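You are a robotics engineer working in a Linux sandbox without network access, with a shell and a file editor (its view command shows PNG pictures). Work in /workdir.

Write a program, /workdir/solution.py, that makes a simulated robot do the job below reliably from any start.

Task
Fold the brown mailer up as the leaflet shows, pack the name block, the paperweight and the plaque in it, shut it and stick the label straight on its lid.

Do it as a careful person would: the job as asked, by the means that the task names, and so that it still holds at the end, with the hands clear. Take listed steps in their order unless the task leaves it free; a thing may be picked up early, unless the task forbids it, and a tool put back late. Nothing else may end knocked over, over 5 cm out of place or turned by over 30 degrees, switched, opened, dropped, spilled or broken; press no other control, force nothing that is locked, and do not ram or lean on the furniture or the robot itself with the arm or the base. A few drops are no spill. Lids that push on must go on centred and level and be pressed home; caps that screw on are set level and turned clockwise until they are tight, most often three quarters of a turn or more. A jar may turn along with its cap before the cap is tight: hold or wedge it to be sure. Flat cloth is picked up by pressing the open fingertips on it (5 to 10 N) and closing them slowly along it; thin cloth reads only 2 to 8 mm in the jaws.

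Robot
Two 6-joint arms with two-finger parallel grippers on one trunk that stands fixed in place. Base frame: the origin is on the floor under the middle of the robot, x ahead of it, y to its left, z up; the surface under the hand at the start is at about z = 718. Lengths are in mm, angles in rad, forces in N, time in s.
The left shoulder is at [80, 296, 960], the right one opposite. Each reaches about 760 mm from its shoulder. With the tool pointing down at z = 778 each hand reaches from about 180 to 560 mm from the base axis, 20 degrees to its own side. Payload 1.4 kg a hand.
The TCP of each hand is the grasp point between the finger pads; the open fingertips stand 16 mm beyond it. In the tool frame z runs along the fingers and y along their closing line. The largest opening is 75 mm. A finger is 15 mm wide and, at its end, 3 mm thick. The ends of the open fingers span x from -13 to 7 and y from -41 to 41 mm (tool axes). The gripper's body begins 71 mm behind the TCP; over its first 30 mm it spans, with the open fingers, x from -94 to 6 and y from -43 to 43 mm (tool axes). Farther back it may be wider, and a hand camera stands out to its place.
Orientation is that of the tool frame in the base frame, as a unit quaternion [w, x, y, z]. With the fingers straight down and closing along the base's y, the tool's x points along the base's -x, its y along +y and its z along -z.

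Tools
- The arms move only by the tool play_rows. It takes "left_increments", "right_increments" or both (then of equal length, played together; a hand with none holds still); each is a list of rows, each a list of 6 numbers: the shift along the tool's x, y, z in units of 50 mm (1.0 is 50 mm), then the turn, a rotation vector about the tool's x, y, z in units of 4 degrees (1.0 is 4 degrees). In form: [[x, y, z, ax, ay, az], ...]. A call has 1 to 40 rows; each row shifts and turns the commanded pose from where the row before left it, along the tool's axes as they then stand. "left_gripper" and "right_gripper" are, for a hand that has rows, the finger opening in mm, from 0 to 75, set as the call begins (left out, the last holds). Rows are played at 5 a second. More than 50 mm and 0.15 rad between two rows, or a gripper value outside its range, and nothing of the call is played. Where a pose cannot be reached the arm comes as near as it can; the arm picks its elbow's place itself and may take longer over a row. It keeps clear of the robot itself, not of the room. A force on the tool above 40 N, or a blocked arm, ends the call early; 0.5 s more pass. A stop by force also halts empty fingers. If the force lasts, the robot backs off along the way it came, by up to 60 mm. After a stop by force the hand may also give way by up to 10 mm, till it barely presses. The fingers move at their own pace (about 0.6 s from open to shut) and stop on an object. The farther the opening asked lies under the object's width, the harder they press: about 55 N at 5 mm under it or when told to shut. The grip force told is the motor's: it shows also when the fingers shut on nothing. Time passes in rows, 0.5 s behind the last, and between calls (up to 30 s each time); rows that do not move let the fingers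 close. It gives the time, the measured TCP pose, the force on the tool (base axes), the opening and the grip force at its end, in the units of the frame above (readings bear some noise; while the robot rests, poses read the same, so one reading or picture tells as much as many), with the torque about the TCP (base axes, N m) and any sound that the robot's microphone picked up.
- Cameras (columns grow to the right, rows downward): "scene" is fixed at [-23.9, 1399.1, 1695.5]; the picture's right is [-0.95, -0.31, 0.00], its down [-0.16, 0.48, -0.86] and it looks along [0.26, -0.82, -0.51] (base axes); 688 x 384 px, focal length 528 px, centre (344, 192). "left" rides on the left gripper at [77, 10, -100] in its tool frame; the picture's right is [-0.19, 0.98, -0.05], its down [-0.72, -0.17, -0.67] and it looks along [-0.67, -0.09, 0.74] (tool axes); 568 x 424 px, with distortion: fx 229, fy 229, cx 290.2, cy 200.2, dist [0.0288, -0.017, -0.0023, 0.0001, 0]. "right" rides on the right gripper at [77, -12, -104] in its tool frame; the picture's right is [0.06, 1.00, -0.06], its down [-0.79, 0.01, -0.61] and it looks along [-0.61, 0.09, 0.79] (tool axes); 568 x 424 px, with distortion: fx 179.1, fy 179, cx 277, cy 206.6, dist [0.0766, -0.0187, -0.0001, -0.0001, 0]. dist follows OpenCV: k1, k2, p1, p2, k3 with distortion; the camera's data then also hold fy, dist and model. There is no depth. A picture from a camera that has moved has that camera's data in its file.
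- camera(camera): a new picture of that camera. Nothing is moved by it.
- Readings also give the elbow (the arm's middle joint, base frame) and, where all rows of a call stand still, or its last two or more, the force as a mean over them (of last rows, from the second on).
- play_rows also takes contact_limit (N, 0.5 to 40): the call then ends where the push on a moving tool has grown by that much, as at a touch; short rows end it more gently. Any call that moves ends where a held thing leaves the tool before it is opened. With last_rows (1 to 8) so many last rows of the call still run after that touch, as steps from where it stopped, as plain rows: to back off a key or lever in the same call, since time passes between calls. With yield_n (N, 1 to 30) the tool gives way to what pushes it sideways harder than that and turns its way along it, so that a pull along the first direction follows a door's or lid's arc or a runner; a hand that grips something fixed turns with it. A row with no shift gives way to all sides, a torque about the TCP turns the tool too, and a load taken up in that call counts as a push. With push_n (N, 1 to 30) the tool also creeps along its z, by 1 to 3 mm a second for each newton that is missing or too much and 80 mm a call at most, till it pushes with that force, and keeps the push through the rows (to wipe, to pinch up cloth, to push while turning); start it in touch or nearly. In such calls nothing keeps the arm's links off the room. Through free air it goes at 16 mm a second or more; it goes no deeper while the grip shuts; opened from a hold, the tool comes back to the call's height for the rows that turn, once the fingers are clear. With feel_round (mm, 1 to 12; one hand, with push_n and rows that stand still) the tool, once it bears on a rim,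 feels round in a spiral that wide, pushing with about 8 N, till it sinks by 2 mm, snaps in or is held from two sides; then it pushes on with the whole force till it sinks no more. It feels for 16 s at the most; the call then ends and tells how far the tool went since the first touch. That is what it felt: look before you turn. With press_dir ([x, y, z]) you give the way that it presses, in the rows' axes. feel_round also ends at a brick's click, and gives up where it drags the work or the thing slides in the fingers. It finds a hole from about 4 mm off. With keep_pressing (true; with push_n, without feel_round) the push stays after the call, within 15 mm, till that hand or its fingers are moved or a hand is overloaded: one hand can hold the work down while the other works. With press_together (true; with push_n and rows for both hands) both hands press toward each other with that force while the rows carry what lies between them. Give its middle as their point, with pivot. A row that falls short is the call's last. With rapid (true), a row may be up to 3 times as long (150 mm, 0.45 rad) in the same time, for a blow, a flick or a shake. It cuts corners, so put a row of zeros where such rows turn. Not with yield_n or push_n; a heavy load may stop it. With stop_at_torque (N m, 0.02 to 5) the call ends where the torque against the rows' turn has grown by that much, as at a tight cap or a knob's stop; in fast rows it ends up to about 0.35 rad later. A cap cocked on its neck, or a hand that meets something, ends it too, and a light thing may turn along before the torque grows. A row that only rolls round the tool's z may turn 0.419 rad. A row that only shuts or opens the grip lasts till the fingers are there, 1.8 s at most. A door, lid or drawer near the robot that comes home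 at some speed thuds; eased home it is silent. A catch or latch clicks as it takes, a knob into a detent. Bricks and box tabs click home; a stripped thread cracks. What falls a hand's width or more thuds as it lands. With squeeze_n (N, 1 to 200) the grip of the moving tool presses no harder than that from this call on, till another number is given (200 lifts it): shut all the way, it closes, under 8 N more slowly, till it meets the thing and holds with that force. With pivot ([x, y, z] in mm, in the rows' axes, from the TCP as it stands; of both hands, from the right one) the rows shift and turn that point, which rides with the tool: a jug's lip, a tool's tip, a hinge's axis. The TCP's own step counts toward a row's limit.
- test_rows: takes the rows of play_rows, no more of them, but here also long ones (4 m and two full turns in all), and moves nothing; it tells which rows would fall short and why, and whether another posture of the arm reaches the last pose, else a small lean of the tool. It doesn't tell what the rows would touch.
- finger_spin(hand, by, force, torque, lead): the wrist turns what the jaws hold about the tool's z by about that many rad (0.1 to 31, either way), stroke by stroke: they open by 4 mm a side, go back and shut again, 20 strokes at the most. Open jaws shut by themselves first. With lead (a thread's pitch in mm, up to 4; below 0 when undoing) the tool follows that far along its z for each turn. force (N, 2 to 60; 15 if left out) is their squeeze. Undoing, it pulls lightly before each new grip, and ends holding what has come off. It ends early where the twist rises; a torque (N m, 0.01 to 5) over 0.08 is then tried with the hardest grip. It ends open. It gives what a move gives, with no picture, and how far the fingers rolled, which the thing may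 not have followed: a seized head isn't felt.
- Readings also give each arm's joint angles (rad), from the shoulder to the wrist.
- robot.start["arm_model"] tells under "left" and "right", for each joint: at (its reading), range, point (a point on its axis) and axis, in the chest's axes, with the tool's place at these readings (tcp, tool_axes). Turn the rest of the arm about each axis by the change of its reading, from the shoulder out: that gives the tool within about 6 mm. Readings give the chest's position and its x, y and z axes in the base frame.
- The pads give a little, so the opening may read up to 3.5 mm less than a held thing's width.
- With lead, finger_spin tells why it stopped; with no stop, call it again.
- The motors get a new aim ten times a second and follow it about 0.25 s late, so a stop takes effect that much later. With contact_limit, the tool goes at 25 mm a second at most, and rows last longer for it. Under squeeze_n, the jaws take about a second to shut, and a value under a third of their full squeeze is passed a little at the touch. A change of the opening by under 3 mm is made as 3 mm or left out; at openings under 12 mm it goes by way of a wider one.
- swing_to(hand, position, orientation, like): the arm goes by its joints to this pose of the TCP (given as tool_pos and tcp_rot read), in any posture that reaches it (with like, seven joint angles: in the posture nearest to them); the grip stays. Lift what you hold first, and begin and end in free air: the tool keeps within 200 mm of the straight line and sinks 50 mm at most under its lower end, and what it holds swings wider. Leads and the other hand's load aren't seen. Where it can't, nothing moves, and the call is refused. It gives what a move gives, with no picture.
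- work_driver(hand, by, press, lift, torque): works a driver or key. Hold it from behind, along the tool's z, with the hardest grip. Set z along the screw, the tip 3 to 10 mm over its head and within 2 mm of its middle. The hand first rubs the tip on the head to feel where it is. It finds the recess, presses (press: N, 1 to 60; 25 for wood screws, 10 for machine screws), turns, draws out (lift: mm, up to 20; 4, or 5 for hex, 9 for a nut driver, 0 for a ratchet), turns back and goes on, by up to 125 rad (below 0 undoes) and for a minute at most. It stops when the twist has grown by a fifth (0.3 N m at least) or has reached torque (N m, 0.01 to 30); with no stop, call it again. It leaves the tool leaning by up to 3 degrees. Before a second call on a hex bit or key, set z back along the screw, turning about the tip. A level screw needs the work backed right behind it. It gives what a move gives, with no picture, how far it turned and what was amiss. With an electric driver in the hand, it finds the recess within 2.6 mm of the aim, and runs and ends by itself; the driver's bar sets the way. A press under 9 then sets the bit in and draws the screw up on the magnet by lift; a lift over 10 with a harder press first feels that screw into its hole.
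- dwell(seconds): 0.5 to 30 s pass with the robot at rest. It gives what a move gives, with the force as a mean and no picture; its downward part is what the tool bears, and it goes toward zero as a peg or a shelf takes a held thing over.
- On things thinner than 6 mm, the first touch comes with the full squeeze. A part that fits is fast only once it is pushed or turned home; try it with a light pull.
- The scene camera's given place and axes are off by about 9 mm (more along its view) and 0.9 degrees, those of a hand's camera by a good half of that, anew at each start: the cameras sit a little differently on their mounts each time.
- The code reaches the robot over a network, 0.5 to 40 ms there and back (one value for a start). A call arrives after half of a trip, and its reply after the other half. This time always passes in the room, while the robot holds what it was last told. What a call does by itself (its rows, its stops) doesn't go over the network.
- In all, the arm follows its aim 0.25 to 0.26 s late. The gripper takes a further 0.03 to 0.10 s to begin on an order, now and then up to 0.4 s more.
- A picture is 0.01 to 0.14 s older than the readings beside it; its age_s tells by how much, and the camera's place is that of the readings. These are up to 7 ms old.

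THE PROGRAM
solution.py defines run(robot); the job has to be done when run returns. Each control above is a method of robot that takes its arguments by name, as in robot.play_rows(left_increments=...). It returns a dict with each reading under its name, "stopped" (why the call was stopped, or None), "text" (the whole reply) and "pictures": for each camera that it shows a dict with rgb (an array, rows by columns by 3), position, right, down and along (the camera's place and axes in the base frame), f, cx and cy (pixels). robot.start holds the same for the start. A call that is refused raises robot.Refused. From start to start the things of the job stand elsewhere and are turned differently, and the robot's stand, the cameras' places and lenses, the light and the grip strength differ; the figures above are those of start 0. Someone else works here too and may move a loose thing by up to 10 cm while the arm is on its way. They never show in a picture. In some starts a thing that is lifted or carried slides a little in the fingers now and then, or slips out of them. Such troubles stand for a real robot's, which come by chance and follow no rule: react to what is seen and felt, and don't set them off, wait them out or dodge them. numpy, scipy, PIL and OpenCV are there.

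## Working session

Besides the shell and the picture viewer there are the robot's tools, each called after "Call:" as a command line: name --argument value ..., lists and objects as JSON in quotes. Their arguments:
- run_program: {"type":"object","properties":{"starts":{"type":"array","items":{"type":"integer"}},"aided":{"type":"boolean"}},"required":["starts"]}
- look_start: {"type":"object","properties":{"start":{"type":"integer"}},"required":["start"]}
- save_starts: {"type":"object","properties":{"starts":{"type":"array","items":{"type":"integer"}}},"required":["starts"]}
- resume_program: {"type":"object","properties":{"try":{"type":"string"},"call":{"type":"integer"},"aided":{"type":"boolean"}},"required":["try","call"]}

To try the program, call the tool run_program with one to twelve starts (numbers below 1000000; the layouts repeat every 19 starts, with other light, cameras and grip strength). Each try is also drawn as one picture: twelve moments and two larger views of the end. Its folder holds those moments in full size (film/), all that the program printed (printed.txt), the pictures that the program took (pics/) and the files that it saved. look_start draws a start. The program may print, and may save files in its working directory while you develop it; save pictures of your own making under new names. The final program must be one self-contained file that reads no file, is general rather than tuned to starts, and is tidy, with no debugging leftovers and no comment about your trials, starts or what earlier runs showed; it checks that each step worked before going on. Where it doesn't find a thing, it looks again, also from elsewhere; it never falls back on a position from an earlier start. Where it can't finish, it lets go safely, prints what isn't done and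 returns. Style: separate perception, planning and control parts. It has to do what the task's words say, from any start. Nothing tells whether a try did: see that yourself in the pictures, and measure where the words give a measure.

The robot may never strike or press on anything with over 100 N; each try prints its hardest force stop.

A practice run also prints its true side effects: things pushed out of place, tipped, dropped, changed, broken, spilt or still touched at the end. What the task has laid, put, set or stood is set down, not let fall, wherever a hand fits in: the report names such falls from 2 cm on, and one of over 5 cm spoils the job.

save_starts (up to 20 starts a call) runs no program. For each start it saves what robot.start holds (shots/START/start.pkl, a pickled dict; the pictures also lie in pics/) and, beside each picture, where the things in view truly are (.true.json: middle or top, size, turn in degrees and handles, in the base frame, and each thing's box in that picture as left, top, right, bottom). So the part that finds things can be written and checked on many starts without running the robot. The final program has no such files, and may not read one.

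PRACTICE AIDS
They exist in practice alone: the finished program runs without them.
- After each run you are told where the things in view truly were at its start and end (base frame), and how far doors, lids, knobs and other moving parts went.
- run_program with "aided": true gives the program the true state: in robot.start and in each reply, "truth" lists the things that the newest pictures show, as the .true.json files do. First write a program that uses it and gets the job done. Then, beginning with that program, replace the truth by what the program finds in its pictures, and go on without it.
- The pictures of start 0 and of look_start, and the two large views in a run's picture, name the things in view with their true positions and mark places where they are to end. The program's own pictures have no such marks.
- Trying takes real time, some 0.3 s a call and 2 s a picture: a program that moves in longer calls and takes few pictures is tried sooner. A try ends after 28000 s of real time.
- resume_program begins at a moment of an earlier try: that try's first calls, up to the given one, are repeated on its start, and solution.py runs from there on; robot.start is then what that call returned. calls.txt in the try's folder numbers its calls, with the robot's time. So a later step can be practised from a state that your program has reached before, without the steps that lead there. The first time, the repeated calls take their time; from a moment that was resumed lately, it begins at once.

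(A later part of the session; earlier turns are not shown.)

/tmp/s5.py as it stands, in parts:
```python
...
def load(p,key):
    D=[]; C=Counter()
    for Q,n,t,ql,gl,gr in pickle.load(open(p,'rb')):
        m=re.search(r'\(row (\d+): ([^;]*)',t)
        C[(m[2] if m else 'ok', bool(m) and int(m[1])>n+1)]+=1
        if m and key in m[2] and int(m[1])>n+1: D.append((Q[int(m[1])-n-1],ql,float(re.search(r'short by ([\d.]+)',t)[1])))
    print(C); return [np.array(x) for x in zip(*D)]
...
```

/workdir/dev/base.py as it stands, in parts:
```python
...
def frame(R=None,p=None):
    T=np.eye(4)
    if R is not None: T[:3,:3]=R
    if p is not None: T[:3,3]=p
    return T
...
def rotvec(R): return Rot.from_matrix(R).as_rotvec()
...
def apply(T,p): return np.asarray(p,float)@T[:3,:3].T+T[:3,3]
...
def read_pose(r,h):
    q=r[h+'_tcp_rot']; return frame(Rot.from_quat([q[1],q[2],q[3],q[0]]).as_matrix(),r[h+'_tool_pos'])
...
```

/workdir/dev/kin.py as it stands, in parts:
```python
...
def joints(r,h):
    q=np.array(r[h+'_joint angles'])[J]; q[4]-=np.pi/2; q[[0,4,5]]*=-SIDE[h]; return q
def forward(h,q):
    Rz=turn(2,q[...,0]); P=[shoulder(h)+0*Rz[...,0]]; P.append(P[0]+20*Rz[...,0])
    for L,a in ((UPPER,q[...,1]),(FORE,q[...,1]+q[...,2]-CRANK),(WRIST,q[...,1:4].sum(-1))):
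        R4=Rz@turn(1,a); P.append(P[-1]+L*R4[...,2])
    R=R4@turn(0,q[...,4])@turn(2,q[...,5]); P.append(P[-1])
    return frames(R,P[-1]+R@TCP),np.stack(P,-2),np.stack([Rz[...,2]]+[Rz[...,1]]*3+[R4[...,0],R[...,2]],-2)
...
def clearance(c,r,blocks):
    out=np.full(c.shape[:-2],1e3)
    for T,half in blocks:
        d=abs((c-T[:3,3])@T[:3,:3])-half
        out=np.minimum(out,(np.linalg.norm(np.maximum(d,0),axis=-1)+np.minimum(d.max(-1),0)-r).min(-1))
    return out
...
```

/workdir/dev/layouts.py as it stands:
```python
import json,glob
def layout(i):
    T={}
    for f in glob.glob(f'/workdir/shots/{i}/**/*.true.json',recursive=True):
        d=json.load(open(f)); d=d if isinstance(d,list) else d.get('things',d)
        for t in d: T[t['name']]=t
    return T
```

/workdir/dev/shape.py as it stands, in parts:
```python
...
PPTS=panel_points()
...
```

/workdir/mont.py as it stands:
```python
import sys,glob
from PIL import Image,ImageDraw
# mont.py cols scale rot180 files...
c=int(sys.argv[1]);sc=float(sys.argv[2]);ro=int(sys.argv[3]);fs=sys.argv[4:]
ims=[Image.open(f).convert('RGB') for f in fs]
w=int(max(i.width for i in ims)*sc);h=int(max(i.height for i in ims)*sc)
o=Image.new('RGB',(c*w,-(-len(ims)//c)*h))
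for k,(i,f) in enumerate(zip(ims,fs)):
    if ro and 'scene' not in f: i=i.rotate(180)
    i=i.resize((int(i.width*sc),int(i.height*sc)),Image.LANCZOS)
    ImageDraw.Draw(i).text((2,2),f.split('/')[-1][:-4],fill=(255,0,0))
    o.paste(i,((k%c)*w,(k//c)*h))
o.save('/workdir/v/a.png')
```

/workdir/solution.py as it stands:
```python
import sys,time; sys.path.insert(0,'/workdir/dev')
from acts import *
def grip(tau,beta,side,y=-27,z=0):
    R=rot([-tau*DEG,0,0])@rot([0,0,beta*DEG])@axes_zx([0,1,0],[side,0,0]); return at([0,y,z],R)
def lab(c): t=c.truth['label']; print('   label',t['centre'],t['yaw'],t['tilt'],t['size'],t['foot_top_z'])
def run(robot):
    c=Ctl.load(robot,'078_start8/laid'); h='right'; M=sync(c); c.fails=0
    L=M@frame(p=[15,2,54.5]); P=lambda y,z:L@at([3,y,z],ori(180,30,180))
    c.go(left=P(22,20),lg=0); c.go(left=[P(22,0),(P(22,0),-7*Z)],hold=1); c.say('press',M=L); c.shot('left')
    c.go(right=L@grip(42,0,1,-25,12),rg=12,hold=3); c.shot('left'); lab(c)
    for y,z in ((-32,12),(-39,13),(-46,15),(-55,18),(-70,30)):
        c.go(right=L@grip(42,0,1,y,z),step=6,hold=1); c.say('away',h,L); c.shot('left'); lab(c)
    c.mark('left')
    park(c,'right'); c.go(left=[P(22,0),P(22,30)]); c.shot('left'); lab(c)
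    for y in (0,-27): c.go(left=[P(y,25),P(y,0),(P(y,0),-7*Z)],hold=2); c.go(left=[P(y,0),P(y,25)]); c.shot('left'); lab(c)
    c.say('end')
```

View /workdir/v/a.png

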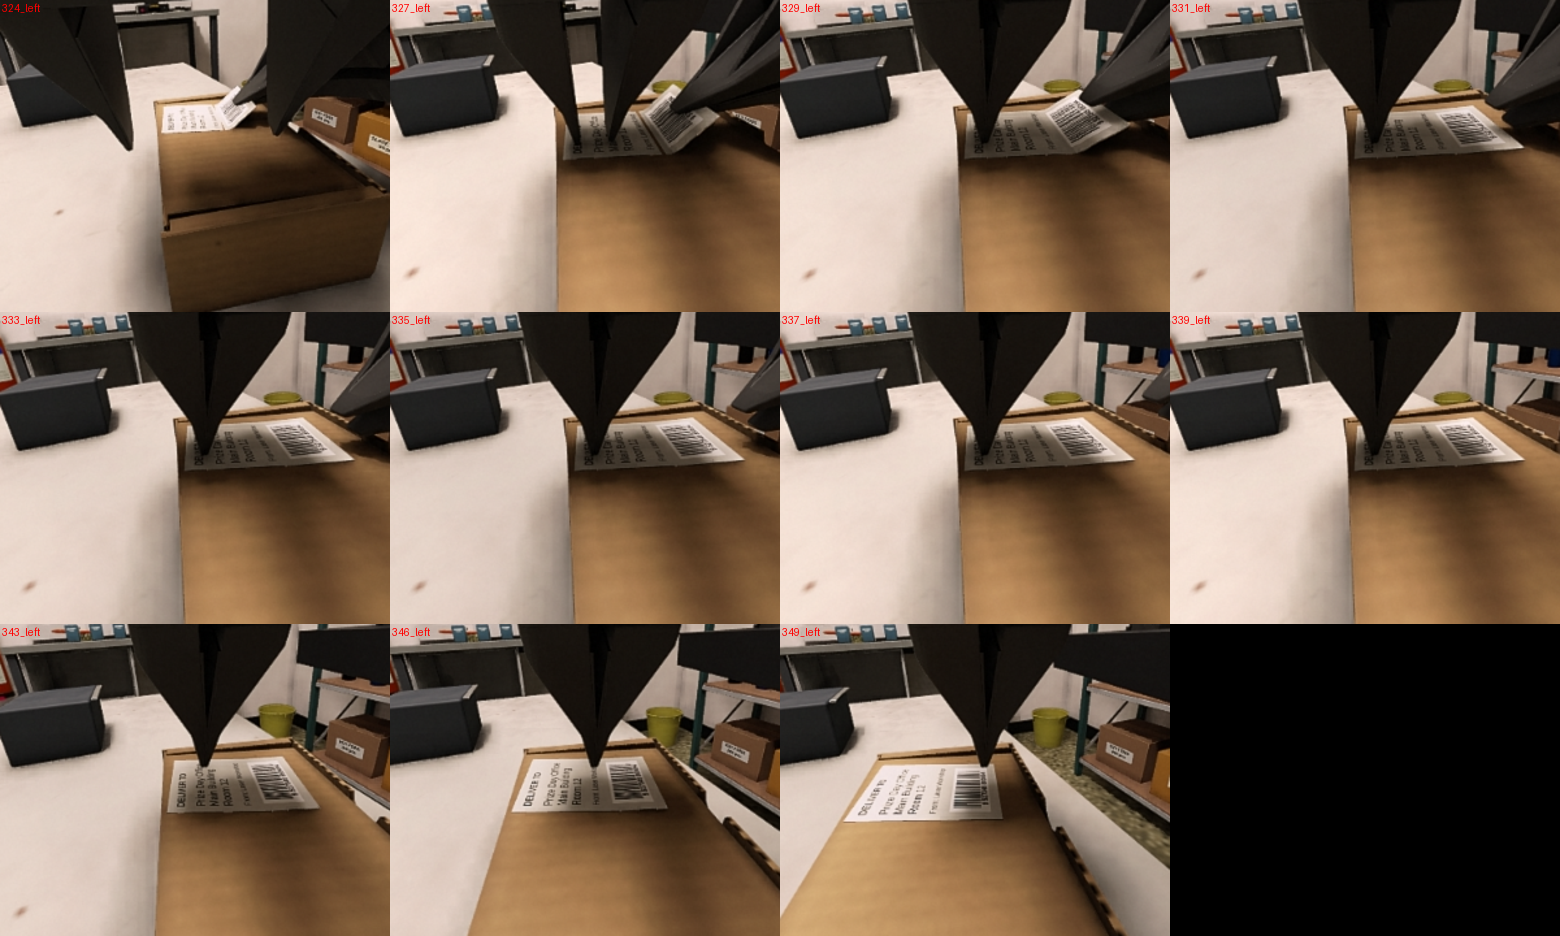

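```bash
cd /workdir/dev && python -c "
from layouts import *
from kin import *
for i in [j+k for j in range(19) for k in (0,19)]:
    T=layout(i); m=T['brown mailer']; o='%2d M(%d,%d,%d)'%(i,*m['centre'][:2],m['yaw']); M=frame(rot([0,0,m['yaw']*DEG]),m['centre'])
    P=apply(M,np.vstack(list(PPTS.values())))
    for n in ('name block','paperweight','plaque'):
        t=T.get(n)
        if not t: o+=' | ?'; continue
        p=np.array(t['centre']); d=p[:2]-[60,300]; az=np.degrees(np.arctan2(d[1],d[0]))
        g=clearance(P[None],0*P[:,0],[(frame(rot([0,0,t['yaw']*DEG]),p),np.array(t['size'])/2)])[0]
        o+=' | %4d %4d r%3d/%3d a%3d g%3d %s'%(p[0],p[1],np.hypot(*d),np.hypot(*(p[:2]-[60,-300])),(t['yaw']-az+90)%180-90,g,'x'.join('%d'%v for v in t['size']))
    l=T.get('leaflet'); 
    if l: o+=' L(%d,%d,%d)'%(*l['centre'][:2],l['yaw'])
    print(o,[k for k in T if not k.startswith('brown') and k not in ('name block','paperweight','plaque','label','leaflet','label feeder')])
"; grep -h "lid=" ../runs/042_start8/printed.txt ../runs/071_start8/printed.txt | sed 's/:.*box/ /' | head -40
```

```text
 0 M(348,55,-104) |  280  279 r221/619 a-26 g 26 86x34x18 |  506  215 r454/681 a  2 g 37 42x42x16 |  595  267 r536/779 a 32 g113 50x34x16 []
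19 M(348,55,-104) |  280  279 r221/619 a-26 g 26 86x34x18 |  506  215 r454/681 a  2 g 37 42x42x16 |  595  267 r536/779 a 32 g113 50x34x16 []
 1 M(268,51,-99) |  263  327 r204/659 a 51 g 23 86x34x18 |  461  191 r415/633 a 57 g 16 42x42x16 |  355  290 r295/659 a-42 g 22 50x34x16 []
20 M(268,51,-99) |  263  327 r204/659 a 51 g 23 86x34x18 |  461  191 r415/633 a 57 g 16 42x42x16 |  355  290 r295/659 a-42 g 22 50x34x16 []
 2 M(346,165,-51) |  196  552 r286/862 a 64 g162 86x34x18 |  304  385 r258/727 a-14 g 28 42x42x16 |  305  564 r360/898 a-51 g187 50x34x16 []
21 M(346,165,-51) |  196  552 r286/862 a 64 g162 86x34x18 |  304  385 r258/727 a-14 g 28 42x42x16 |  305  564 r360/898 a-51 g187 50x34x16 []
 3 M(435,-40,-28) |  375  213 r326/601 a-69 g 11 86x34x18 |  597  316 r537/817 a 87 g101 42x42x16 |  504  346 r446/783 a-19 g109 50x34x16 []
22 M(435,-40,-28) |  375  213 r326/601 a-69 g 11 86x34x18 |  597  316 r537/817 a 87 g101 42x42x16 |  504  346 r446/783 a-19 g109 50x34x16 []
 4 M(338,125,-86) |  283  359 r230/695 a-13 g 14 86x34x18 |  490  408 r443/828 a -7 g114 42x42x16 |  638  377 r583/890 a-84 g140 50x34x16 []
23 M(338,125,-86) |  283  359 r230/695 a-13 g 14 86x34x18 |  490  408 r443/828 a -7 g114 42x42x16 |  638  377 r583/890 a-84 g140 50x34x16 []
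 5 M(424,35,-129) |  550  258 r491/742 a-22 g 31 86x34x18 |  452  266 r393/688 a 78 g 47 42x42x16 |  660  200 r608/781 a 58 g 52 50x34x16 []
24 M(424,35,-129) |  550  259 r491/743 a-22 g 32 86x34x18 |  452  266 r393/688 a 78 g 47 42x42x16 |  659  201 r607/780 a 58 g 52 50x34x16 []
 6 M(243,-30,-91) |  233  241 r182/567 a 12 g 45 86x34x18 |  455  175 r414/617 a-77 g 66 42x42x16 |  366  205 r320/590 a 45 g 54 50x34x16 []
25 M(243,-30,-91) |  233  241 r182/567 a 12 g 45 86x34x18 |  455  175 r414/617 a-77 g 66 42x42x16 |  366  205 r320/590 a 45 g 54 50x34x16 []
 7 M(394,45,-142) |  310  250 r254/604 a-76 g 60 86x34x18 |  392  348 r335/728 a 19 g129 42x42x16 |  484  423 r441/838 a 28 g191 50x34x16 []
26 M(394,45,-142) |  310  250 r254/604 a-76 g 60 86x34x18 |  392  348 r335/728 a 19 g129 42x42x16 |  484  423 r441/838 a 28 g191 50x34x16 []
 8 M(458,58,168) |  267  302 r207/636 a 64 g109 86x34x18 |  361  422 r324/782 a 89 g213 42x42x16 |  478  274 r418/710 a 12 g 83 50x34x16 []
27 M(458,58,168) |  267  302 r207/636 a 64 g109 86x34x18 |  361  422 r324/782 a 89 g213 42x42x16 |  478  274 r418/710 a 12 g 83 50x34x16 []
 9 M(341,-165,79) |  319   81 r339/460 a-78 g 13 86x34x18 |  553  -99 r634/532 a 11 g 62 42x42x16 |  508  -57 r572/509 a 86 g 18 50x34x16 L(502,-465,-128) []
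28 M(341,-165,79) |  319   81 r339/460 a-78 g 13 86x34x18 |  553  -99 r634/532 a 11 g 62 42x42x16 |  508  -57 r572/509 a 86 g 18 50x34x16 []
10 M(321,-77,-104) |  330  171 r299/542 a -9 g  7 86x34x18 |  588  -34 r624/591 a 53 g  6 42x42x16 |  451  144 r420/591 a 73 g 25 50x34x16 []
29 M(321,-77,-104) |  330  171 r299/542 a -9 g  7 86x34x18 |  588  -34 r624/591 a 53 g  6 42x42x16 |  451  144 r420/591 a 73 g 25 50x34x16 []
11 M(315,-92,-105) |  281  161 r261/511 a-53 g 20 86x34x18 |  530   44 r535/582 a 65 g 35 42x42x16 |  645   91 r621/703 a -3 g138 50x34x16 []
30 M(315,-92,-105) |  281  161 r261/511 a-53 g 20 86x34x18 |  530   44 r535/582 a 65 g 35 42x42x16 |  645   91 r621/703 a -3 g138 50x34x16 []
12 M(511,172,162) |  329  469 r317/814 a-89 g144 86x34x18 |  412  360 r357/748 a 80 g 35 42x42x16 |  491  343 r433/774 a 68 g 23 50x34x16 []
31 M(511,172,162) |  329  469 r317/814 a-89 g144 86x34x18 |  412  360 r357/748 a 80 g 35 42x42x16 |  491  343 r433/774 a 68 g 23 50x34x16 []
13 M(316,127,-135) |  207  340 r152/656 a 56 g 85 86x34x18 |  376  382 r326/751 a-89 g 67 42x42x16 |  269  448 r256/776 a-87 g148 50x34x16 []
32 M(316,127,-135) |  207  340 r152/656 a 56 g 85 86x34x18 |  376  382 r326/751 a-89 g 67 42x42x16 |  269  448 r256/776 a-87 g148 50x34x16 []
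14 M(410,15,-104) |  585  172 r540/705 a 57 g 30 86x34x18 |  419  371 r365/761 a 86 g125 42x42x16 |  430  281 r370/688 a 88 g 34 50x34x16 []
33 M(410,15,-104) |  585  172 r540/705 a 57 g 30 86x34x18 |  419  371 r365/761 a 86 g125 42x42x16 |  430  281 r370/688 a 88 g 34 50x34x16 []
15 M(473,-41,144) |  279  285 r219/624 a 48 g147 86x34x18 |  367  245 r311/625 a 44 g102 42x42x16 |  454  275 r394/697 a 32 g138 50x34x16 []
34 M(473,-41,144) |  279  285 r219/624 a 48 g147 86x34x18 |  367  245 r311/625 a 44 g102 42x42x16 |  454  275 r394/697 a 32 g138 50x34x16 []
16 M(401,-133,-79) |  513  178 r469/658 a-64 g111 86x34x18 |  637  142 r598/726 a-41 g112 42x42x16 |  483   74 r479/564 a 87 g 34 50x34x16 []
35 M(401,-133,-79) |  513  178 r469/658 a-64 g111 86x34x18 |  637  142 r598/726 a-41 g112 42x42x16 |  483   74 r479/564 a 87 g 34 50x34x16 []
17 M(451,-50,-25) |  403  373 r350/755 a 74 g145 86x34x18 |  505  316 r445/759 a 30 g 77 42x42x16 |  351  282 r291/650 a-24 g 98 50x34x16 []
36 M(451,-50,-25) |  403  373 r350/755 a 74 g145 86x34x18 |  505  316 r445/759 a 30 g 77 42x42x16 |  351  282 r291/650 a-24 g 98 50x34x16 []
18 M(326,-6,-51) |  236  461 r238/781 a-68 g247 86x34x18 |  545  282 r485/757 a 83 g 69 42x42x16 |  437  247 r380/664 a-58 g 26 50x34x16 []
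37 M(326,-6,-51) |  236  460 r237/780 a-68 g246 86x34x18 |  545  282 r485/757 a 83 g 69 42x42x16 |  437  247 r380/664 a-58 g 26 50x34x16 []
27 lift [-0 -0 0] 168 t0 front=17 tuck=4 lid=12 back=10
28 lift [-0 -0 0] 168 t0 front=17 tuck=5 lid=14 back=12
29 lift [-0 -0 0] 168 t0 front=17 tuck=5 lid=17 back=14
30 lift [-0 -0 0] 168 t0 front=17 tuck=5 lid=22 back=14
31 lift [-0 -0 0] 168 t0 front=17 tuck=5 lid=28 back=14
32 rest [-0 -0 0] 168 t0 front=17 tuck=1 lid=9
33 under [-0 -0 0] 168 t0 tuck=1 front=17 lid=13 back=2
34 f30 [-0 -0 0] 168 t1 tuck=3 front=17 lid=23 back=13
35 f70 [1 0 0] 168 t0 tuck=2 front=17 lid=28 back=51
36 f110 [1 0 0] 168 t0 front=17 lid=24 back=112 tuck=1
37 f143 [1 0 0] 168 t0 front=17 lid=12 back=138 bearR=-7 bearL=-7
39 off [1 0 0] 168 t0 front=17 back=83 lid=15
43 pin [-0 -0 0] 168 t0 front=17 back=79 lid=15
44 f140 [-0 -0 0] 168 t0 front=139 back=79 fearR=-8 lid=15 fearL=-8
47 off [-0 -0 0] 168 t0 back=79 lid=15 front=83
159 w100 [-0 0 0] -90 t1 front=90 lid=-2 wingR=99 topR=92
165 r-10 [1 0 0] -90 t0 lid=0 wingR=90
166 r10 [-0 0 0] -90 t0 lid=-3 wingR=120
167 r34 [-5 6 1] -86 t1 lid=-2 tuck=-2 wingR=129
170 g14 [-4 3 0] -88 t0 lid=2 wingR=163
185 w100 [-0 0 0] -90 t0 lid=-0 wingL=99
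192 r10 [-0 0 0] -90 t0 lid=-3 wingL=120
196 g14 [-0 0 0] -90 t0 lid=0 wingL=167
201 grip [-0 0 0] -90 t0 lid=-2 tuck=2
202 t100 [-0 1 0] -90 t0 back=86 lid=-24 tuck=103
206 off [-0 1 0] -90 t0 back=89 lid=-4 tuck=54
210 d15 [-0 -1 0] -90 t0 lid=-16
211 d34 [-0 -1 0] -90 t0 lid=-4
212 g28 [-0 -1 0] -90 t0 lid=-2 tuck=40
213 g16 [-0 -1 0] -90 t0 lid=-5 tuck=31
216 g5 [-0 0 0] -90 t0 lid=-2 tuck=10
```

```bash
cd /workdir/runs && for d in $(ls | head -60); do echo "$d: $(grep -o "say('[a-zA-Z]*" $d/solution.py | cut -c6- | uniq | head -8 | tr '\n' ' ') | $(grep -o "^def [a-z_]*" $d/solution.py | cut -c5- | tr '\n' ' ')"; done
```

```text
002_start0:  | pose run 
003_start0:  | run 
005_start0:  | run 
006_start0: a r l x z  | run 
007_start0: push z off  | run 
008_start0: at push  at held off   | run 
009_start0: at push  at held off   | run 
010_start0: at push  at held off   | run 
011_start0: at down sq t open   | about run 
012_start0: at down sq t open   | run 
013_start0: at down sq t open   | run 
014_start0: push z off   | run 
015_start0: land push f off   | run 
016_start0: push f  off   | run 
017_start0: under f off  again off   | run 
018_start0: again off f off   | run 
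019_start0:  | run 
019_start1:  | run 
019_start3:  | run 
019_start5:  | run 
020_start0: press drag up seen push f  | run 
021_start0: press drag up seen  | run 
022_start8: pin land push f  | run 
023_start8:  | run 
024_start8: land push f off  | run 
025_start8: pin end  | run 
026_start0: pin end  | run 
027_start27: f off  | run 
027_start46: f off  | run 
027_start8: f off  | run 
028_start8:  | run 
029_start27: off  | run 
029_start46: off  | run 
029_start8: off  | run 
030_start8: pin push lift off under f off  | run 
031_start8:  | run 
032_start6:  | run 
033_start27:  | run 
033_start46:  | run 
033_start8:  | run 
034_start17:  | run 
034_start3:  | run 
034_start8:  | run 
035_start8: flick under f off pin  | run 
036_start8: rolled under f  | run 
037_start8:  | run 
038_start8: lift rest under f off pin  | run 
039_start8: f off lift rest under f off pin  | run 
040_start27: end  | run 
040_start3: end  | run 
040_start8: end  | run 
041_start8: f off lift rest under f off pin  | run 
042_start8: f off lift rest under f off pin  | run 
043_start8: lift rest under f unbend unbent off pin  | run 
044_start8:  | run 
045_start8: f off pin  | ear run 
046_start8: pin  | run 
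047_start8: under up a b r open  | run 
048_start8: press pressed under up a b r open  | run 
049_start8: grip down off under up a b r  | run 
```

```bash
cd /workdir/runs && cat 021_start0/solution.py | head -30; cut -c1-200 021_start0/printed.txt | head -20; cut -c1-200 020_start0/printed.txt | head -12; cat 032_start6/solution.py;  cut -c1-200 032_start6/printed.txt | tail -8
```

```text
import sys,time; sys.path.insert(0,'/workdir/dev')
from ctl import *
def run(robot):
    c=Ctl.load(robot,'006_start0/cal'); M=c.e.box(); Z=np.array([0,0,-1.])
    for G,f in ((frame(rot([0,0,-90*DEG]),[330,0,M[2,3]]),10),(frame(rot([0,0,-45*DEG]),[330,-60,M[2,3]]),6),(frame(rot([0,0,0]),[360,-70,M[2,3]]),14)):
        H=blend(M,G,.5); pt={k:apply(inv(H),H[:3,3]+[0,k*85,0])+[0,0,1.3] for k in (1,-1)}
        K=lambda B,k,z=0:hand(apply(B,pt[k])+[0,0,z],lean(k*90,10),[-1,0,0])
        c.go(left=[K(M,1,30),K(M,1,5),(K(M,1),f*Z)],right=[K(M,-1,30),K(M,-1,5),(K(M,-1),f*Z)],lg=0,rg=0); c.say('press',M=M)
        P=[blend(M,G,s) for s in np.linspace(0,1,12)]
        tr=lambda k:[(K(b,k),f*(Z+.4*unit(K(b,k)[:3,3]-K(a,k)[:3,3]))) for a,b in zip(P,P[1:])]
        c.go(left=tr(1),right=tr(-1)); c.say('drag',M=G); c.say('drag',M=sync(c))
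        c.go(left=[K(G,1),K(G,1,30)],right=[K(G,-1),K(G,-1,30)]); c.say('up',[],M=G); M=sync(c)
    c.go(left=K(G,1,70),right=K(G,-1,70))
    c.e.loosen(2,1); print(c.look('left'),c.look('right')); M=c.e.box(); c.say('seen',[])
    c.mark('flat')
16 press: l[-88.7 -10.4 0.7] d[4.4 0 0.6] F[-2 -3 12] g0 r[87.9 12.8 0.1] d[-3.6 -2.4 1.2] F[4 -1 15] g0 box[0 -0 0] -104 t0
17 drag: l[-95.9 -3 0.6] d[11.5 -7.4 0.7] F[-9 6 22] g0 r[80.5 11.4 0.7] d[3.8 -0.9 0.6] F[-5 2 11] g0 box[-17 4 0] -96 t0
17 drag: l[-77.7 -15.2 0.6] d[12.3 -6.1 0.7] F[-10 5 22] g0 r[96.2 17.5 0.7] d[3.9 -0.5 0.6] F[-6 2 11] g0 box[0 -0 0] -96 t0
18 up: box[-15 3 0] -96 t0
19 press: l[-81.1 26.1 -0] d[1 2.3 1.3] F[-0 -3 3] g0 r[83 -27.6 1.1] d[-2.9 -0.8 0.2] F[-0 0 5] g0 box[0 -0 0] -95 t0
20 drag: l[-83 66.7 -1.7] d[2.9 -38.3 3] F[-3 13 18] g0 r[82.7 -33.1 1.5] d[-2.6 4.8 -0.2] F[-0 -4 10] g0 box[-30 7 0] -80 t0
20 drag: l[-77.9 18.3 -1.7] d[24.3 -29.8 3] F[-9 9 18] g0 r[115.1 31.5 1.5] d[-4.9 2.4 -0.2] F[2 -4 10] g0 box[0 -0 0] -80 t0
21 up: box[-37 -27 0] -86 t0
   > 22 right hand out of reach, approached as far as the arm can: row 8 (row 8: the arm would meet the robot's body; short by 13.0 mm and 0.0 rad)
22 press: l[-59.1 62.9 7.6] d[0 0 0] F[0 -1 2] g0 r[58.1 -64.1 20.1] d[0 0 0] F[-0 0 2] g0 box[0 -0 0] -86 t0
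   > 23 right hand out of reach, approached as far as the arm can: row 1 (row 1: the arm would meet the robot's body; short by 26.0 mm and 0.07 rad)
Traceback (most recent call last):
  File "solution.py", line 11, in run
    c.go(left=tr(1),right=tr(-1)); c.say('drag',M=G); c.say('drag',M=sync(c))
    ~~~~^^^^^^^^^^^^^^^^^^^^^^^^^
  File "/workdir/dev/ctl.py", line 81, in go
16 press: l[-114 -0.5 1.2] d[-1 0.4 -2.2] F[-1 -1 7] g0 r[115.5 -0 1.1] d[-0.5 -0 -2.1] F[1 2 8] g0 box[0 -0 0] -104 t0
17 drag: l[-124.1 -0.9 1.2] d[9.2 0.9 -2.3] F[-4 -2 7] g0 r[108.8 -4.7 1.2] d[6.3 4.6 -2.4] F[-1 -4 5] g0 box[-18 -8 0] -95 t0
18 up: l[-117.8 -0.8 59] d[2.8 0.8 1] F[-0 1 -2] g0 r[114.1 -0.2 58.6] d[0.9 0.2 1.3] F[-1 0 -2] g0 box[-18 -8 0] -95 t0
97 113
20 seen: box[-1 -0 0] -95 t0
MARK flat 20
23 push: l[-59.6 -103.9 -0.1] d[5 13.5 -1] F[-2 -5 2] g0 r[-3.3 -1.6 1.2] d[3.4 1.4 -9.3] F[2 2 8] g0 box[-9 2 0] -96 t0
   > 24 left hand out of reach, approached as far as the arm can: row 6 (row 6: the arm would meet the robot's body; short by 1.0 mm and 0.105 rad)
24 f36: l[-55.4 -93.1 5.8] d[0 0 -0] F[1 0 -1] g0 r[-4 -0.7 1.2] d[4 0.4 -9.2] F[3 2 8] g0 box[-9 4 0] -98 t0
28 push: l[-54.9 -84 1.5] d[-0.1 -0.5 -1.9] F[-1 -4 3] g0 r[-4.3 -1.2 1.2] d[4.3 0.9 -9.2] F[2 2 7] g0 box[-11 2 0] -98 t0
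   > 29 left hand out of reach, approached as far as the arm can: row 7 (row 7: the arm would meet the robot's body; short by 1.0 mm and 0.087 rad)
29 f36: l[-53.7 -81.3 7.9] d[0 -0 0] F[-0 -0 1] g0 r[-4.2 -1.1 1.1] d[4.2 0.8 -9.1] F[2 3 8] g0 box[-13 2 0] -97 t0
import sys,time,re; sys.path.insert(0,'/workdir/dev')
from ctl import *
def run(robot):
    st=robot.start; first=True
    def test(h,Ts):
        at=read_pose(st,h); rows=[]
        for T in Ts:
            D=inv(at)@T; at=T; rows.append([float(x) for x in np.r_[D[:3,3]/50,np.degrees(rotvec(D[:3,:3]))/4]])
        return robot.test_rows(**{h+'_increments':rows})['text']
    c=Ctl(robot); c.go(left=hand([300,450,930],[0,0,-1],[-1,0,0]))
    out=[]
    for name,z,x in [('v cam-x',[0,0,-1],[-1,0,0]),('v cam-y',[0,0,-1],[0,-1,0]),('side50',lean(-90,50),[-1,0,0]),('back30',lean(180,30),[0,-1,0]),('diag50',lean(-135,50),[-1,1,0])]:
        for zz in (722,800):
            line=[]
            for y in (50,-50,-150,-300,-420):
                xs=np.arange(400,60,-10)
                t=test('right',[hand([400,y,850],z,x)]+[hand([X,y,zz],z,x) for X in xs])
                if first: print(t[:600]); first=False
                m=re.search(r'row (\d+): ([^;]*)',t); out.append((name,zz,y,t))
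                b=re.search(r"row (\d+): the arm would meet the robot's body",t)
                line.append(f"{y}:{xs[max(0,int(m[1])-2)]}{'B' if 'body' in m[2] else '?'}"+(f"/{xs[int(b[1])-2]}" if b and b[1]!=m[1] else '') if m else f'{y}:ok')
            print(name,zz,line)
    pickle.dump(out,open('probe.pkl','wb'))
v cam-y 722 ['50:400?', '-50:220B', '-150:220B', '-300:220B', '-420:220B']
v cam-y 800 ['50:400?', '-50:210B', '-150:210B', '-300:210B', '-420:210B']
side50 722 ['50:260B', '-50:260B', '-150:260B', '-300:260B', '-420:400?']
side50 800 ['50:160B', '-50:160B', '-150:190B', '-300:160B', '-420:400?']
back30 722 ['50:270B', '-50:270B', '-150:270B', '-300:270?', '-420:270B']
back30 800 ['50:250B', '-50:250B', '-150:250B', '-300:250B', '-420:260?']
diag50 722 ['50:310B', '-50:310B', '-150:310B', '-300:310B', '-420:310B']
diag50 800 ['50:230B', '-50:230B', '-150:270?', '-300:250B', '-420:160B']
```

```bash
cd /workdir && python mont.py 4 0.62 0 $(for i in $(seq 0 18); do ls shots/$i/pics/*scene.png; done)
```

```text
(no output)
```

View /workdir/v/a.png

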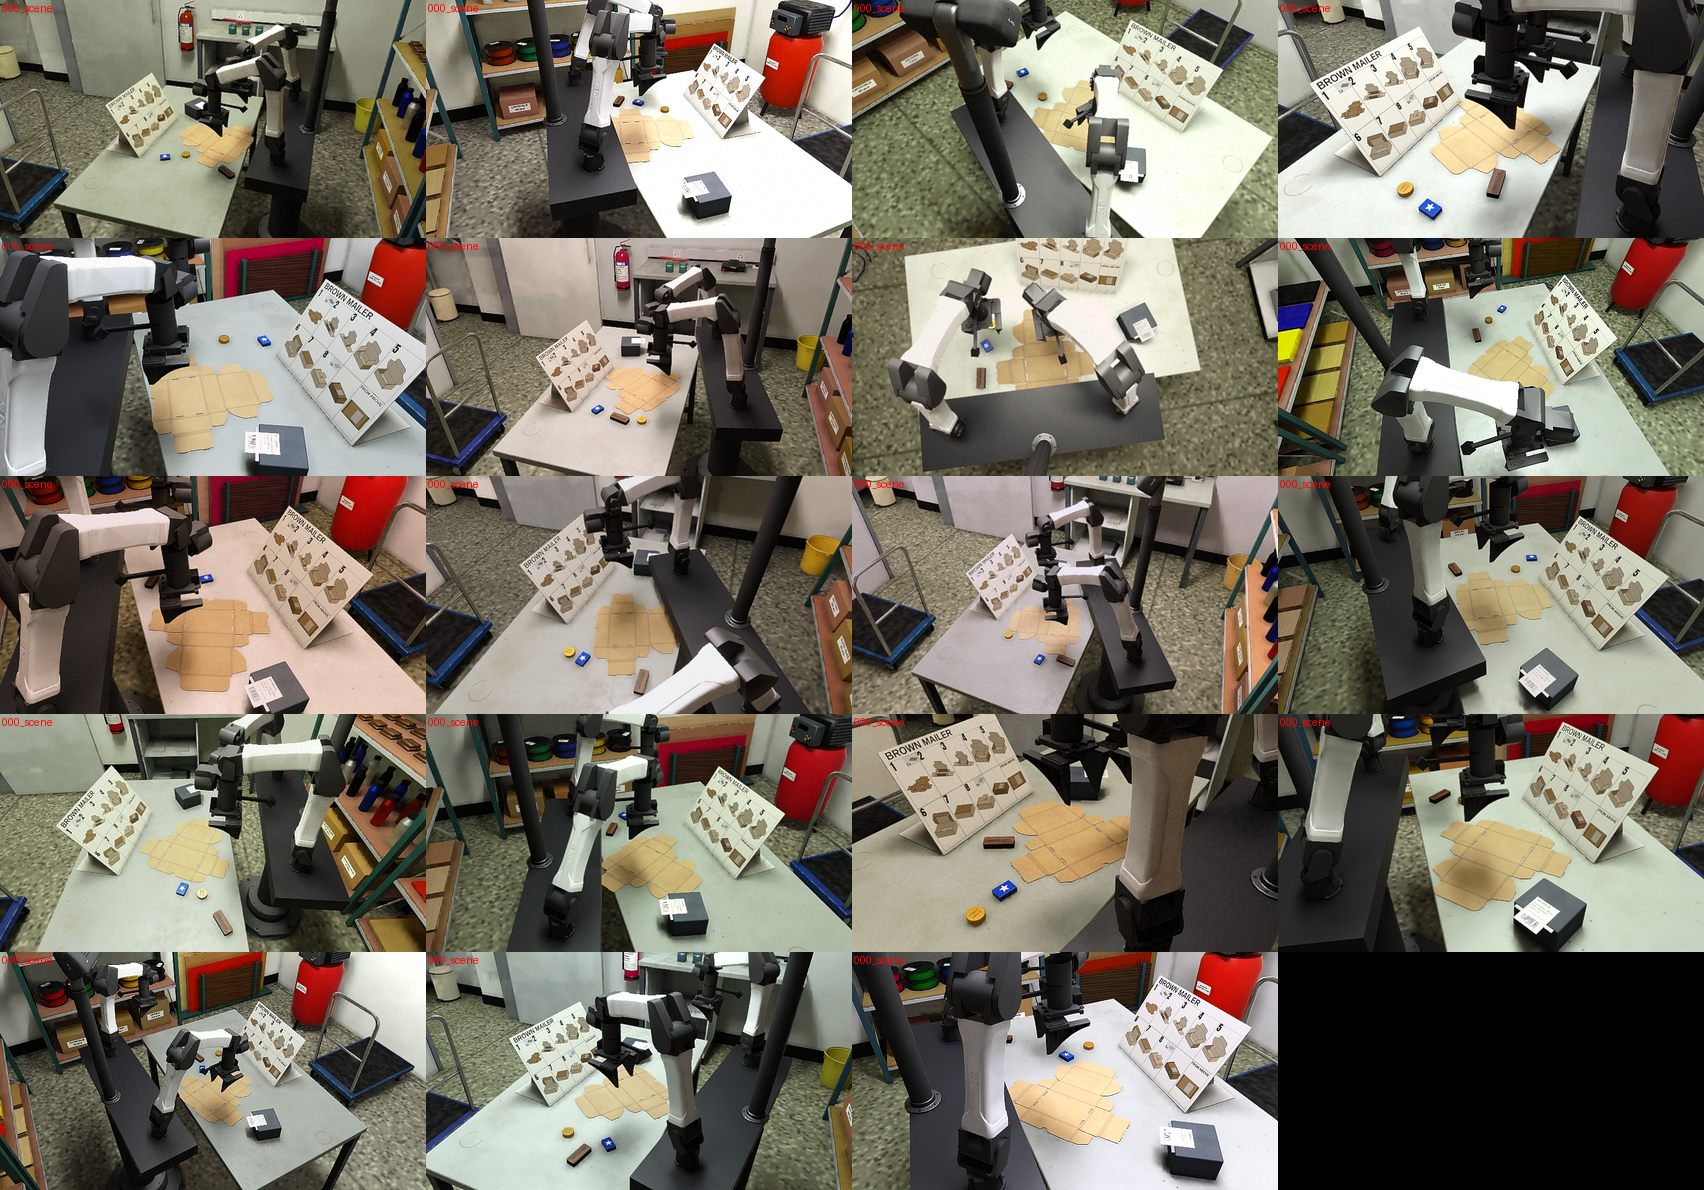

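```bash
cd /workdir/dev && python -c "
from acts import *
import glob
E={h:[] for h in HANDS}
fs=glob.glob('../runs/0[2-7]*/obs/*.pkl')
rs=[pickle.load(open(f,'rb'))[1] for f in fs[::3]]+[pickle.load(open(f'../shots/{i}/start.pkl','rb')) for i in range(38)]
for r in rs:
    for h in HANDS:
        T=forward(h,joints(r,h))[0]; U=read_pose(r,h); E[h].append(np.r_[T[:3,3]-U[:3,3],rotvec(T[:3,:3]@U[:3,:3].T)/DEG])
np.set_printoptions(precision=2)
for h in HANDS: e=np.array(E[h]); print(h,e.mean(0),e.std(0),abs(e).max(0))
for i in range(19):
    r=rs[-38+i]; print(i,[(r[h+'_tool_pos'],joints(r,h).round(1).tolist()) for h in HANDS]) if i%3==0 else 0
print(rs[0].keys()); print(rs[0]['text'][:1500]); print({k:v for k,v in rs[-1]['pictures']['left'].items() if k!='rgb'})
"; cat ../runs/077_start8/calls.txt | tail -20 | cut -c1-250 | head -6
```

```text
left [-0.    0.03  0.02  0.01  0.    0.01] [0.3  0.27 0.27 0.06 0.08 0.06] [1.11 0.6  0.84 0.15 0.2  0.14]
right [ 0.02 -0.04 -0.01 -0.01  0.   -0.02] [0.26 0.27 0.3  0.06 0.07 0.07] [0.89 0.88 1.02 0.15 0.18 0.17]
0 [([309.3, 243.9, 933.6], [-0.2, 0.1, 1.9, 1.1, 0.0, -0.2]), ([268.5, -49.8, 958.1], [0.8, 0.3, 1.5, 1.3, -0.0, 0.8])]
3 [([327.7, 221.5, 999.4], [-0.2, 0.2, 1.5, 1.4, -0.0, -0.2]), ([326.6, -70.0, 945.8], [0.6, 0.4, 1.4, 1.3, 0.0, 0.6])]
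6 [([369.8, 142.9, 933.0], [-0.4, 0.4, 1.5, 1.2, -0.0, -0.4]), ([322.3, -91.7, 932.8], [0.6, 0.4, 1.6, 1.2, 0.0, 0.6])]
9 [([395.0, 401.7, 925.9], [0.3, 0.5, 1.4, 1.2, -0.0, 0.3]), ([283.5, -275.0, 978.3], [0.1, -0.0, 1.8, 1.3, -0.0, 0.1])]
12 [([296.2, 262.5, 1001.0], [-0.1, 0.0, 1.7, 1.4, -0.0, -0.1]), ([272.3, 15.0, 964.7], [0.9, 0.5, 1.2, 1.4, -0.0, 0.9])]
15 [([295.6, 154.3, 1003.0], [-0.5, 0.2, 1.6, 1.4, 0.0, -0.5]), ([365.3, -149.1, 943.2], [0.4, 0.4, 1.5, 1.3, -0.0, 0.4])]
18 [([379.3, 278.7, 926.7], [-0.1, 0.4, 1.6, 1.2, -0.0, -0.1]), ([265.5, -63.1, 1001.6], [0.8, 0.3, 1.4, 1.4, -0.0, 0.8])]
dict_keys(['stopped', 'text', 'clock', 'left_tool_pos', 'left_tcp_rot', 'left_ft_force', 'left_ft_torque', 'left_finger_gap', 'left_gripper_force', 'left_joint angles', 'left_elbow', 'right_tool_pos', 'right_tcp_rot', 'right_ft_force', 'right_ft_torque', 'right_finger_gap', 'right_gripper_force', 'right_joint angles', 'right_elbow', "left joints allow a turn about the tool's z of", 'chest position', 'chest axes', 'truth', 'pictures'])
clock: 372.6
left_tool_pos: [419.2, 52.4, 872.8]
left_tcp_rot: [0.595, 0.666, 0.44, 0.097]
left_ft_force: [-2.0, 1.3, 4.9]
left_ft_torque: [-0.03, -0.1, 0.01]
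left_finger_gap: 45.6
left_gripper_force: 0.7
left_joint angles: [0.621, 0.445, 0.0, 2.649, -1.241, 1.374, -1.204]
left_elbow: [169.2, 222.1, 1197.9]
right_tool_pos: [370.6, -86.1, 761.5]
right_tcp_rot: [0.26, -0.008, 0.965, -0.002]
right_ft_force: [-0.9, -0.1, 7.6]
right_ft_torque: [-0.03, -0.25, -0.05]
right_finger_gap: 8.9
right_gripper_force: 32.7
right_joint angles: [0.681, 0.515, 0.0, 2.178, 0.023, 1.892, 0.593]
right_elbow: [176.9, -205.0, 1190.0]
left joints allow a turn about the tool's z of: [0.698, -3.316]
chest position: [-0.2, 0.2, 960.0]
chest axes: [[1.0, 0.0, 0.0002], [0.0, 1.0, -0.0001], [-0.0002, 0.0001, 1.0]]
{'position': array([ 214.7,  265. , 1028.9]), 'right': array([-0.01,  1.  , -0.01]), 'down': array([0.75, 0.01, 0.66]), 'along': array([ 0.66,  0.  , -0.75]), 'f': 210.0, 'cx': 280.0, 'cy': 221.7, 'fy': 209.7, 'dist': array([ 0.06, -0.02, -0.  ,  0.  ,  0.  ]), 'model': 'radial', 'age_s': 0.031}
233 570.3 s play_rows
234 570.3 s camera
235 572.0 s play_rows
236 578.4 s play_rows
237 579.5 s play_rows
238 579.5 s camera
```

```bash
cd /workdir && cat > /tmp/c1.py <<'E'
import pickle,numpy as np,cv2
rows=[]
for s in (1,4,8,14,16,20,23,30):
    st=pickle.load(open(f'shots/{s}/start.pkl','rb')); r=[]
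    for h in ('left','right'):
        im=np.asarray(st['pictures'][h]['rgb'])[::-1,::-1]; f=cv2.GaussianBlur(im.astype(np.float32),(0,0),1)+8
        b=f[...,2]; w=np.median(f[b>=np.percentile(b,85)],0); n=np.log(f/w)
        c=n[...,0]-n[...,2]; g=n[...,0]-n[...,1]
        m=np.dstack([np.clip(c*200,0,255),np.clip(g*400,0,255),np.clip(-c*200,0,255)]).astype(np.uint8)
        k=(c>.25)&(f[...,0]>.5*w[0]); print(s,h,w.round(),np.percentile(c[k],[10,50,90]).round(2),np.percentile(g[k]/c[k],[10,50,90]).round(2),np.percentile(f[k][:,0]/w[0],[10,50,90]).round(2))
        r+=[im,m]
    rows.append(cv2.resize(np.hstack(r),None,fx=.38,fy=.38,interpolation=cv2.INTER_AREA))
cv2.imwrite('v/a.png',np.hstack([np.vstack(rows[:4]),np.vstack(rows[4:])])[...,::-1])
E
python /tmp/c1.py
```

```text
1 left [253. 263. 260.] [0.3  0.4  0.51] [0.27 0.33 0.4 ] [0.66 0.87 0.98]
1 right [243. 246. 242.] [0.3  0.36 0.44] [0.24 0.29 0.38] [0.71 0.86 0.92]
4 left [178. 190. 189.] [0.4  0.47 1.91] [0.4  0.43 1.  ] [0.72 1.03 1.14]
4 right [210. 210. 229.] [0.31 0.36 1.57] [0.36 0.38 0.81] [0.76 1.03 1.1 ]
8 left [246. 226. 214.] [0.28 0.34 1.23] [0.12 0.28 0.87] [0.54 0.68 0.95]
8 right [211. 210. 192.] [0.36 0.41 0.6 ] [0.25 0.36 0.46] [0.58 0.91 0.98]
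14 left [263. 254. 229.] [0.26 0.31 0.74] [0.12 0.45 0.76] [0.53 0.89 1.  ]
14 right [221. 225. 192.] [0.43 0.49 0.64] [0.34 0.36 0.4 ] [0.72 1.05 1.12]
16 left [191. 204. 197.] [0.42 0.68 1.24] [0.26 0.31 0.59] [0.58 0.82 1.16]
16 right [168. 165. 154.] [0.48 0.55 0.98] [0.34 0.37 0.48] [0.73 1.07 1.21]
20 left [202. 207. 186.] [0.41 0.5  0.58] [0.33 0.37 0.41] [0.71 0.96 1.07]
20 right [184. 175. 175.] [0.43 0.49 0.55] [0.36 0.38 0.4 ] [0.71 0.96 1.06]
23 left [195. 170. 159.] [0.29 0.42 0.56] [0.33 0.44 0.92] [0.6  0.96 1.12]
23 right [233. 209. 189.] [0.26 0.36 0.67] [0.01 0.39 1.01] [0.56 0.84 1.13]
30 left [237. 244. 212.] [0.36 0.49 1.27] [0.07 0.29 0.51] [0.52 0.61 1.1 ]
30 right [180. 167. 143.] [0.35 0.6  0.71] [0.29 0.35 0.47] [0.57 1.   1.13]
```

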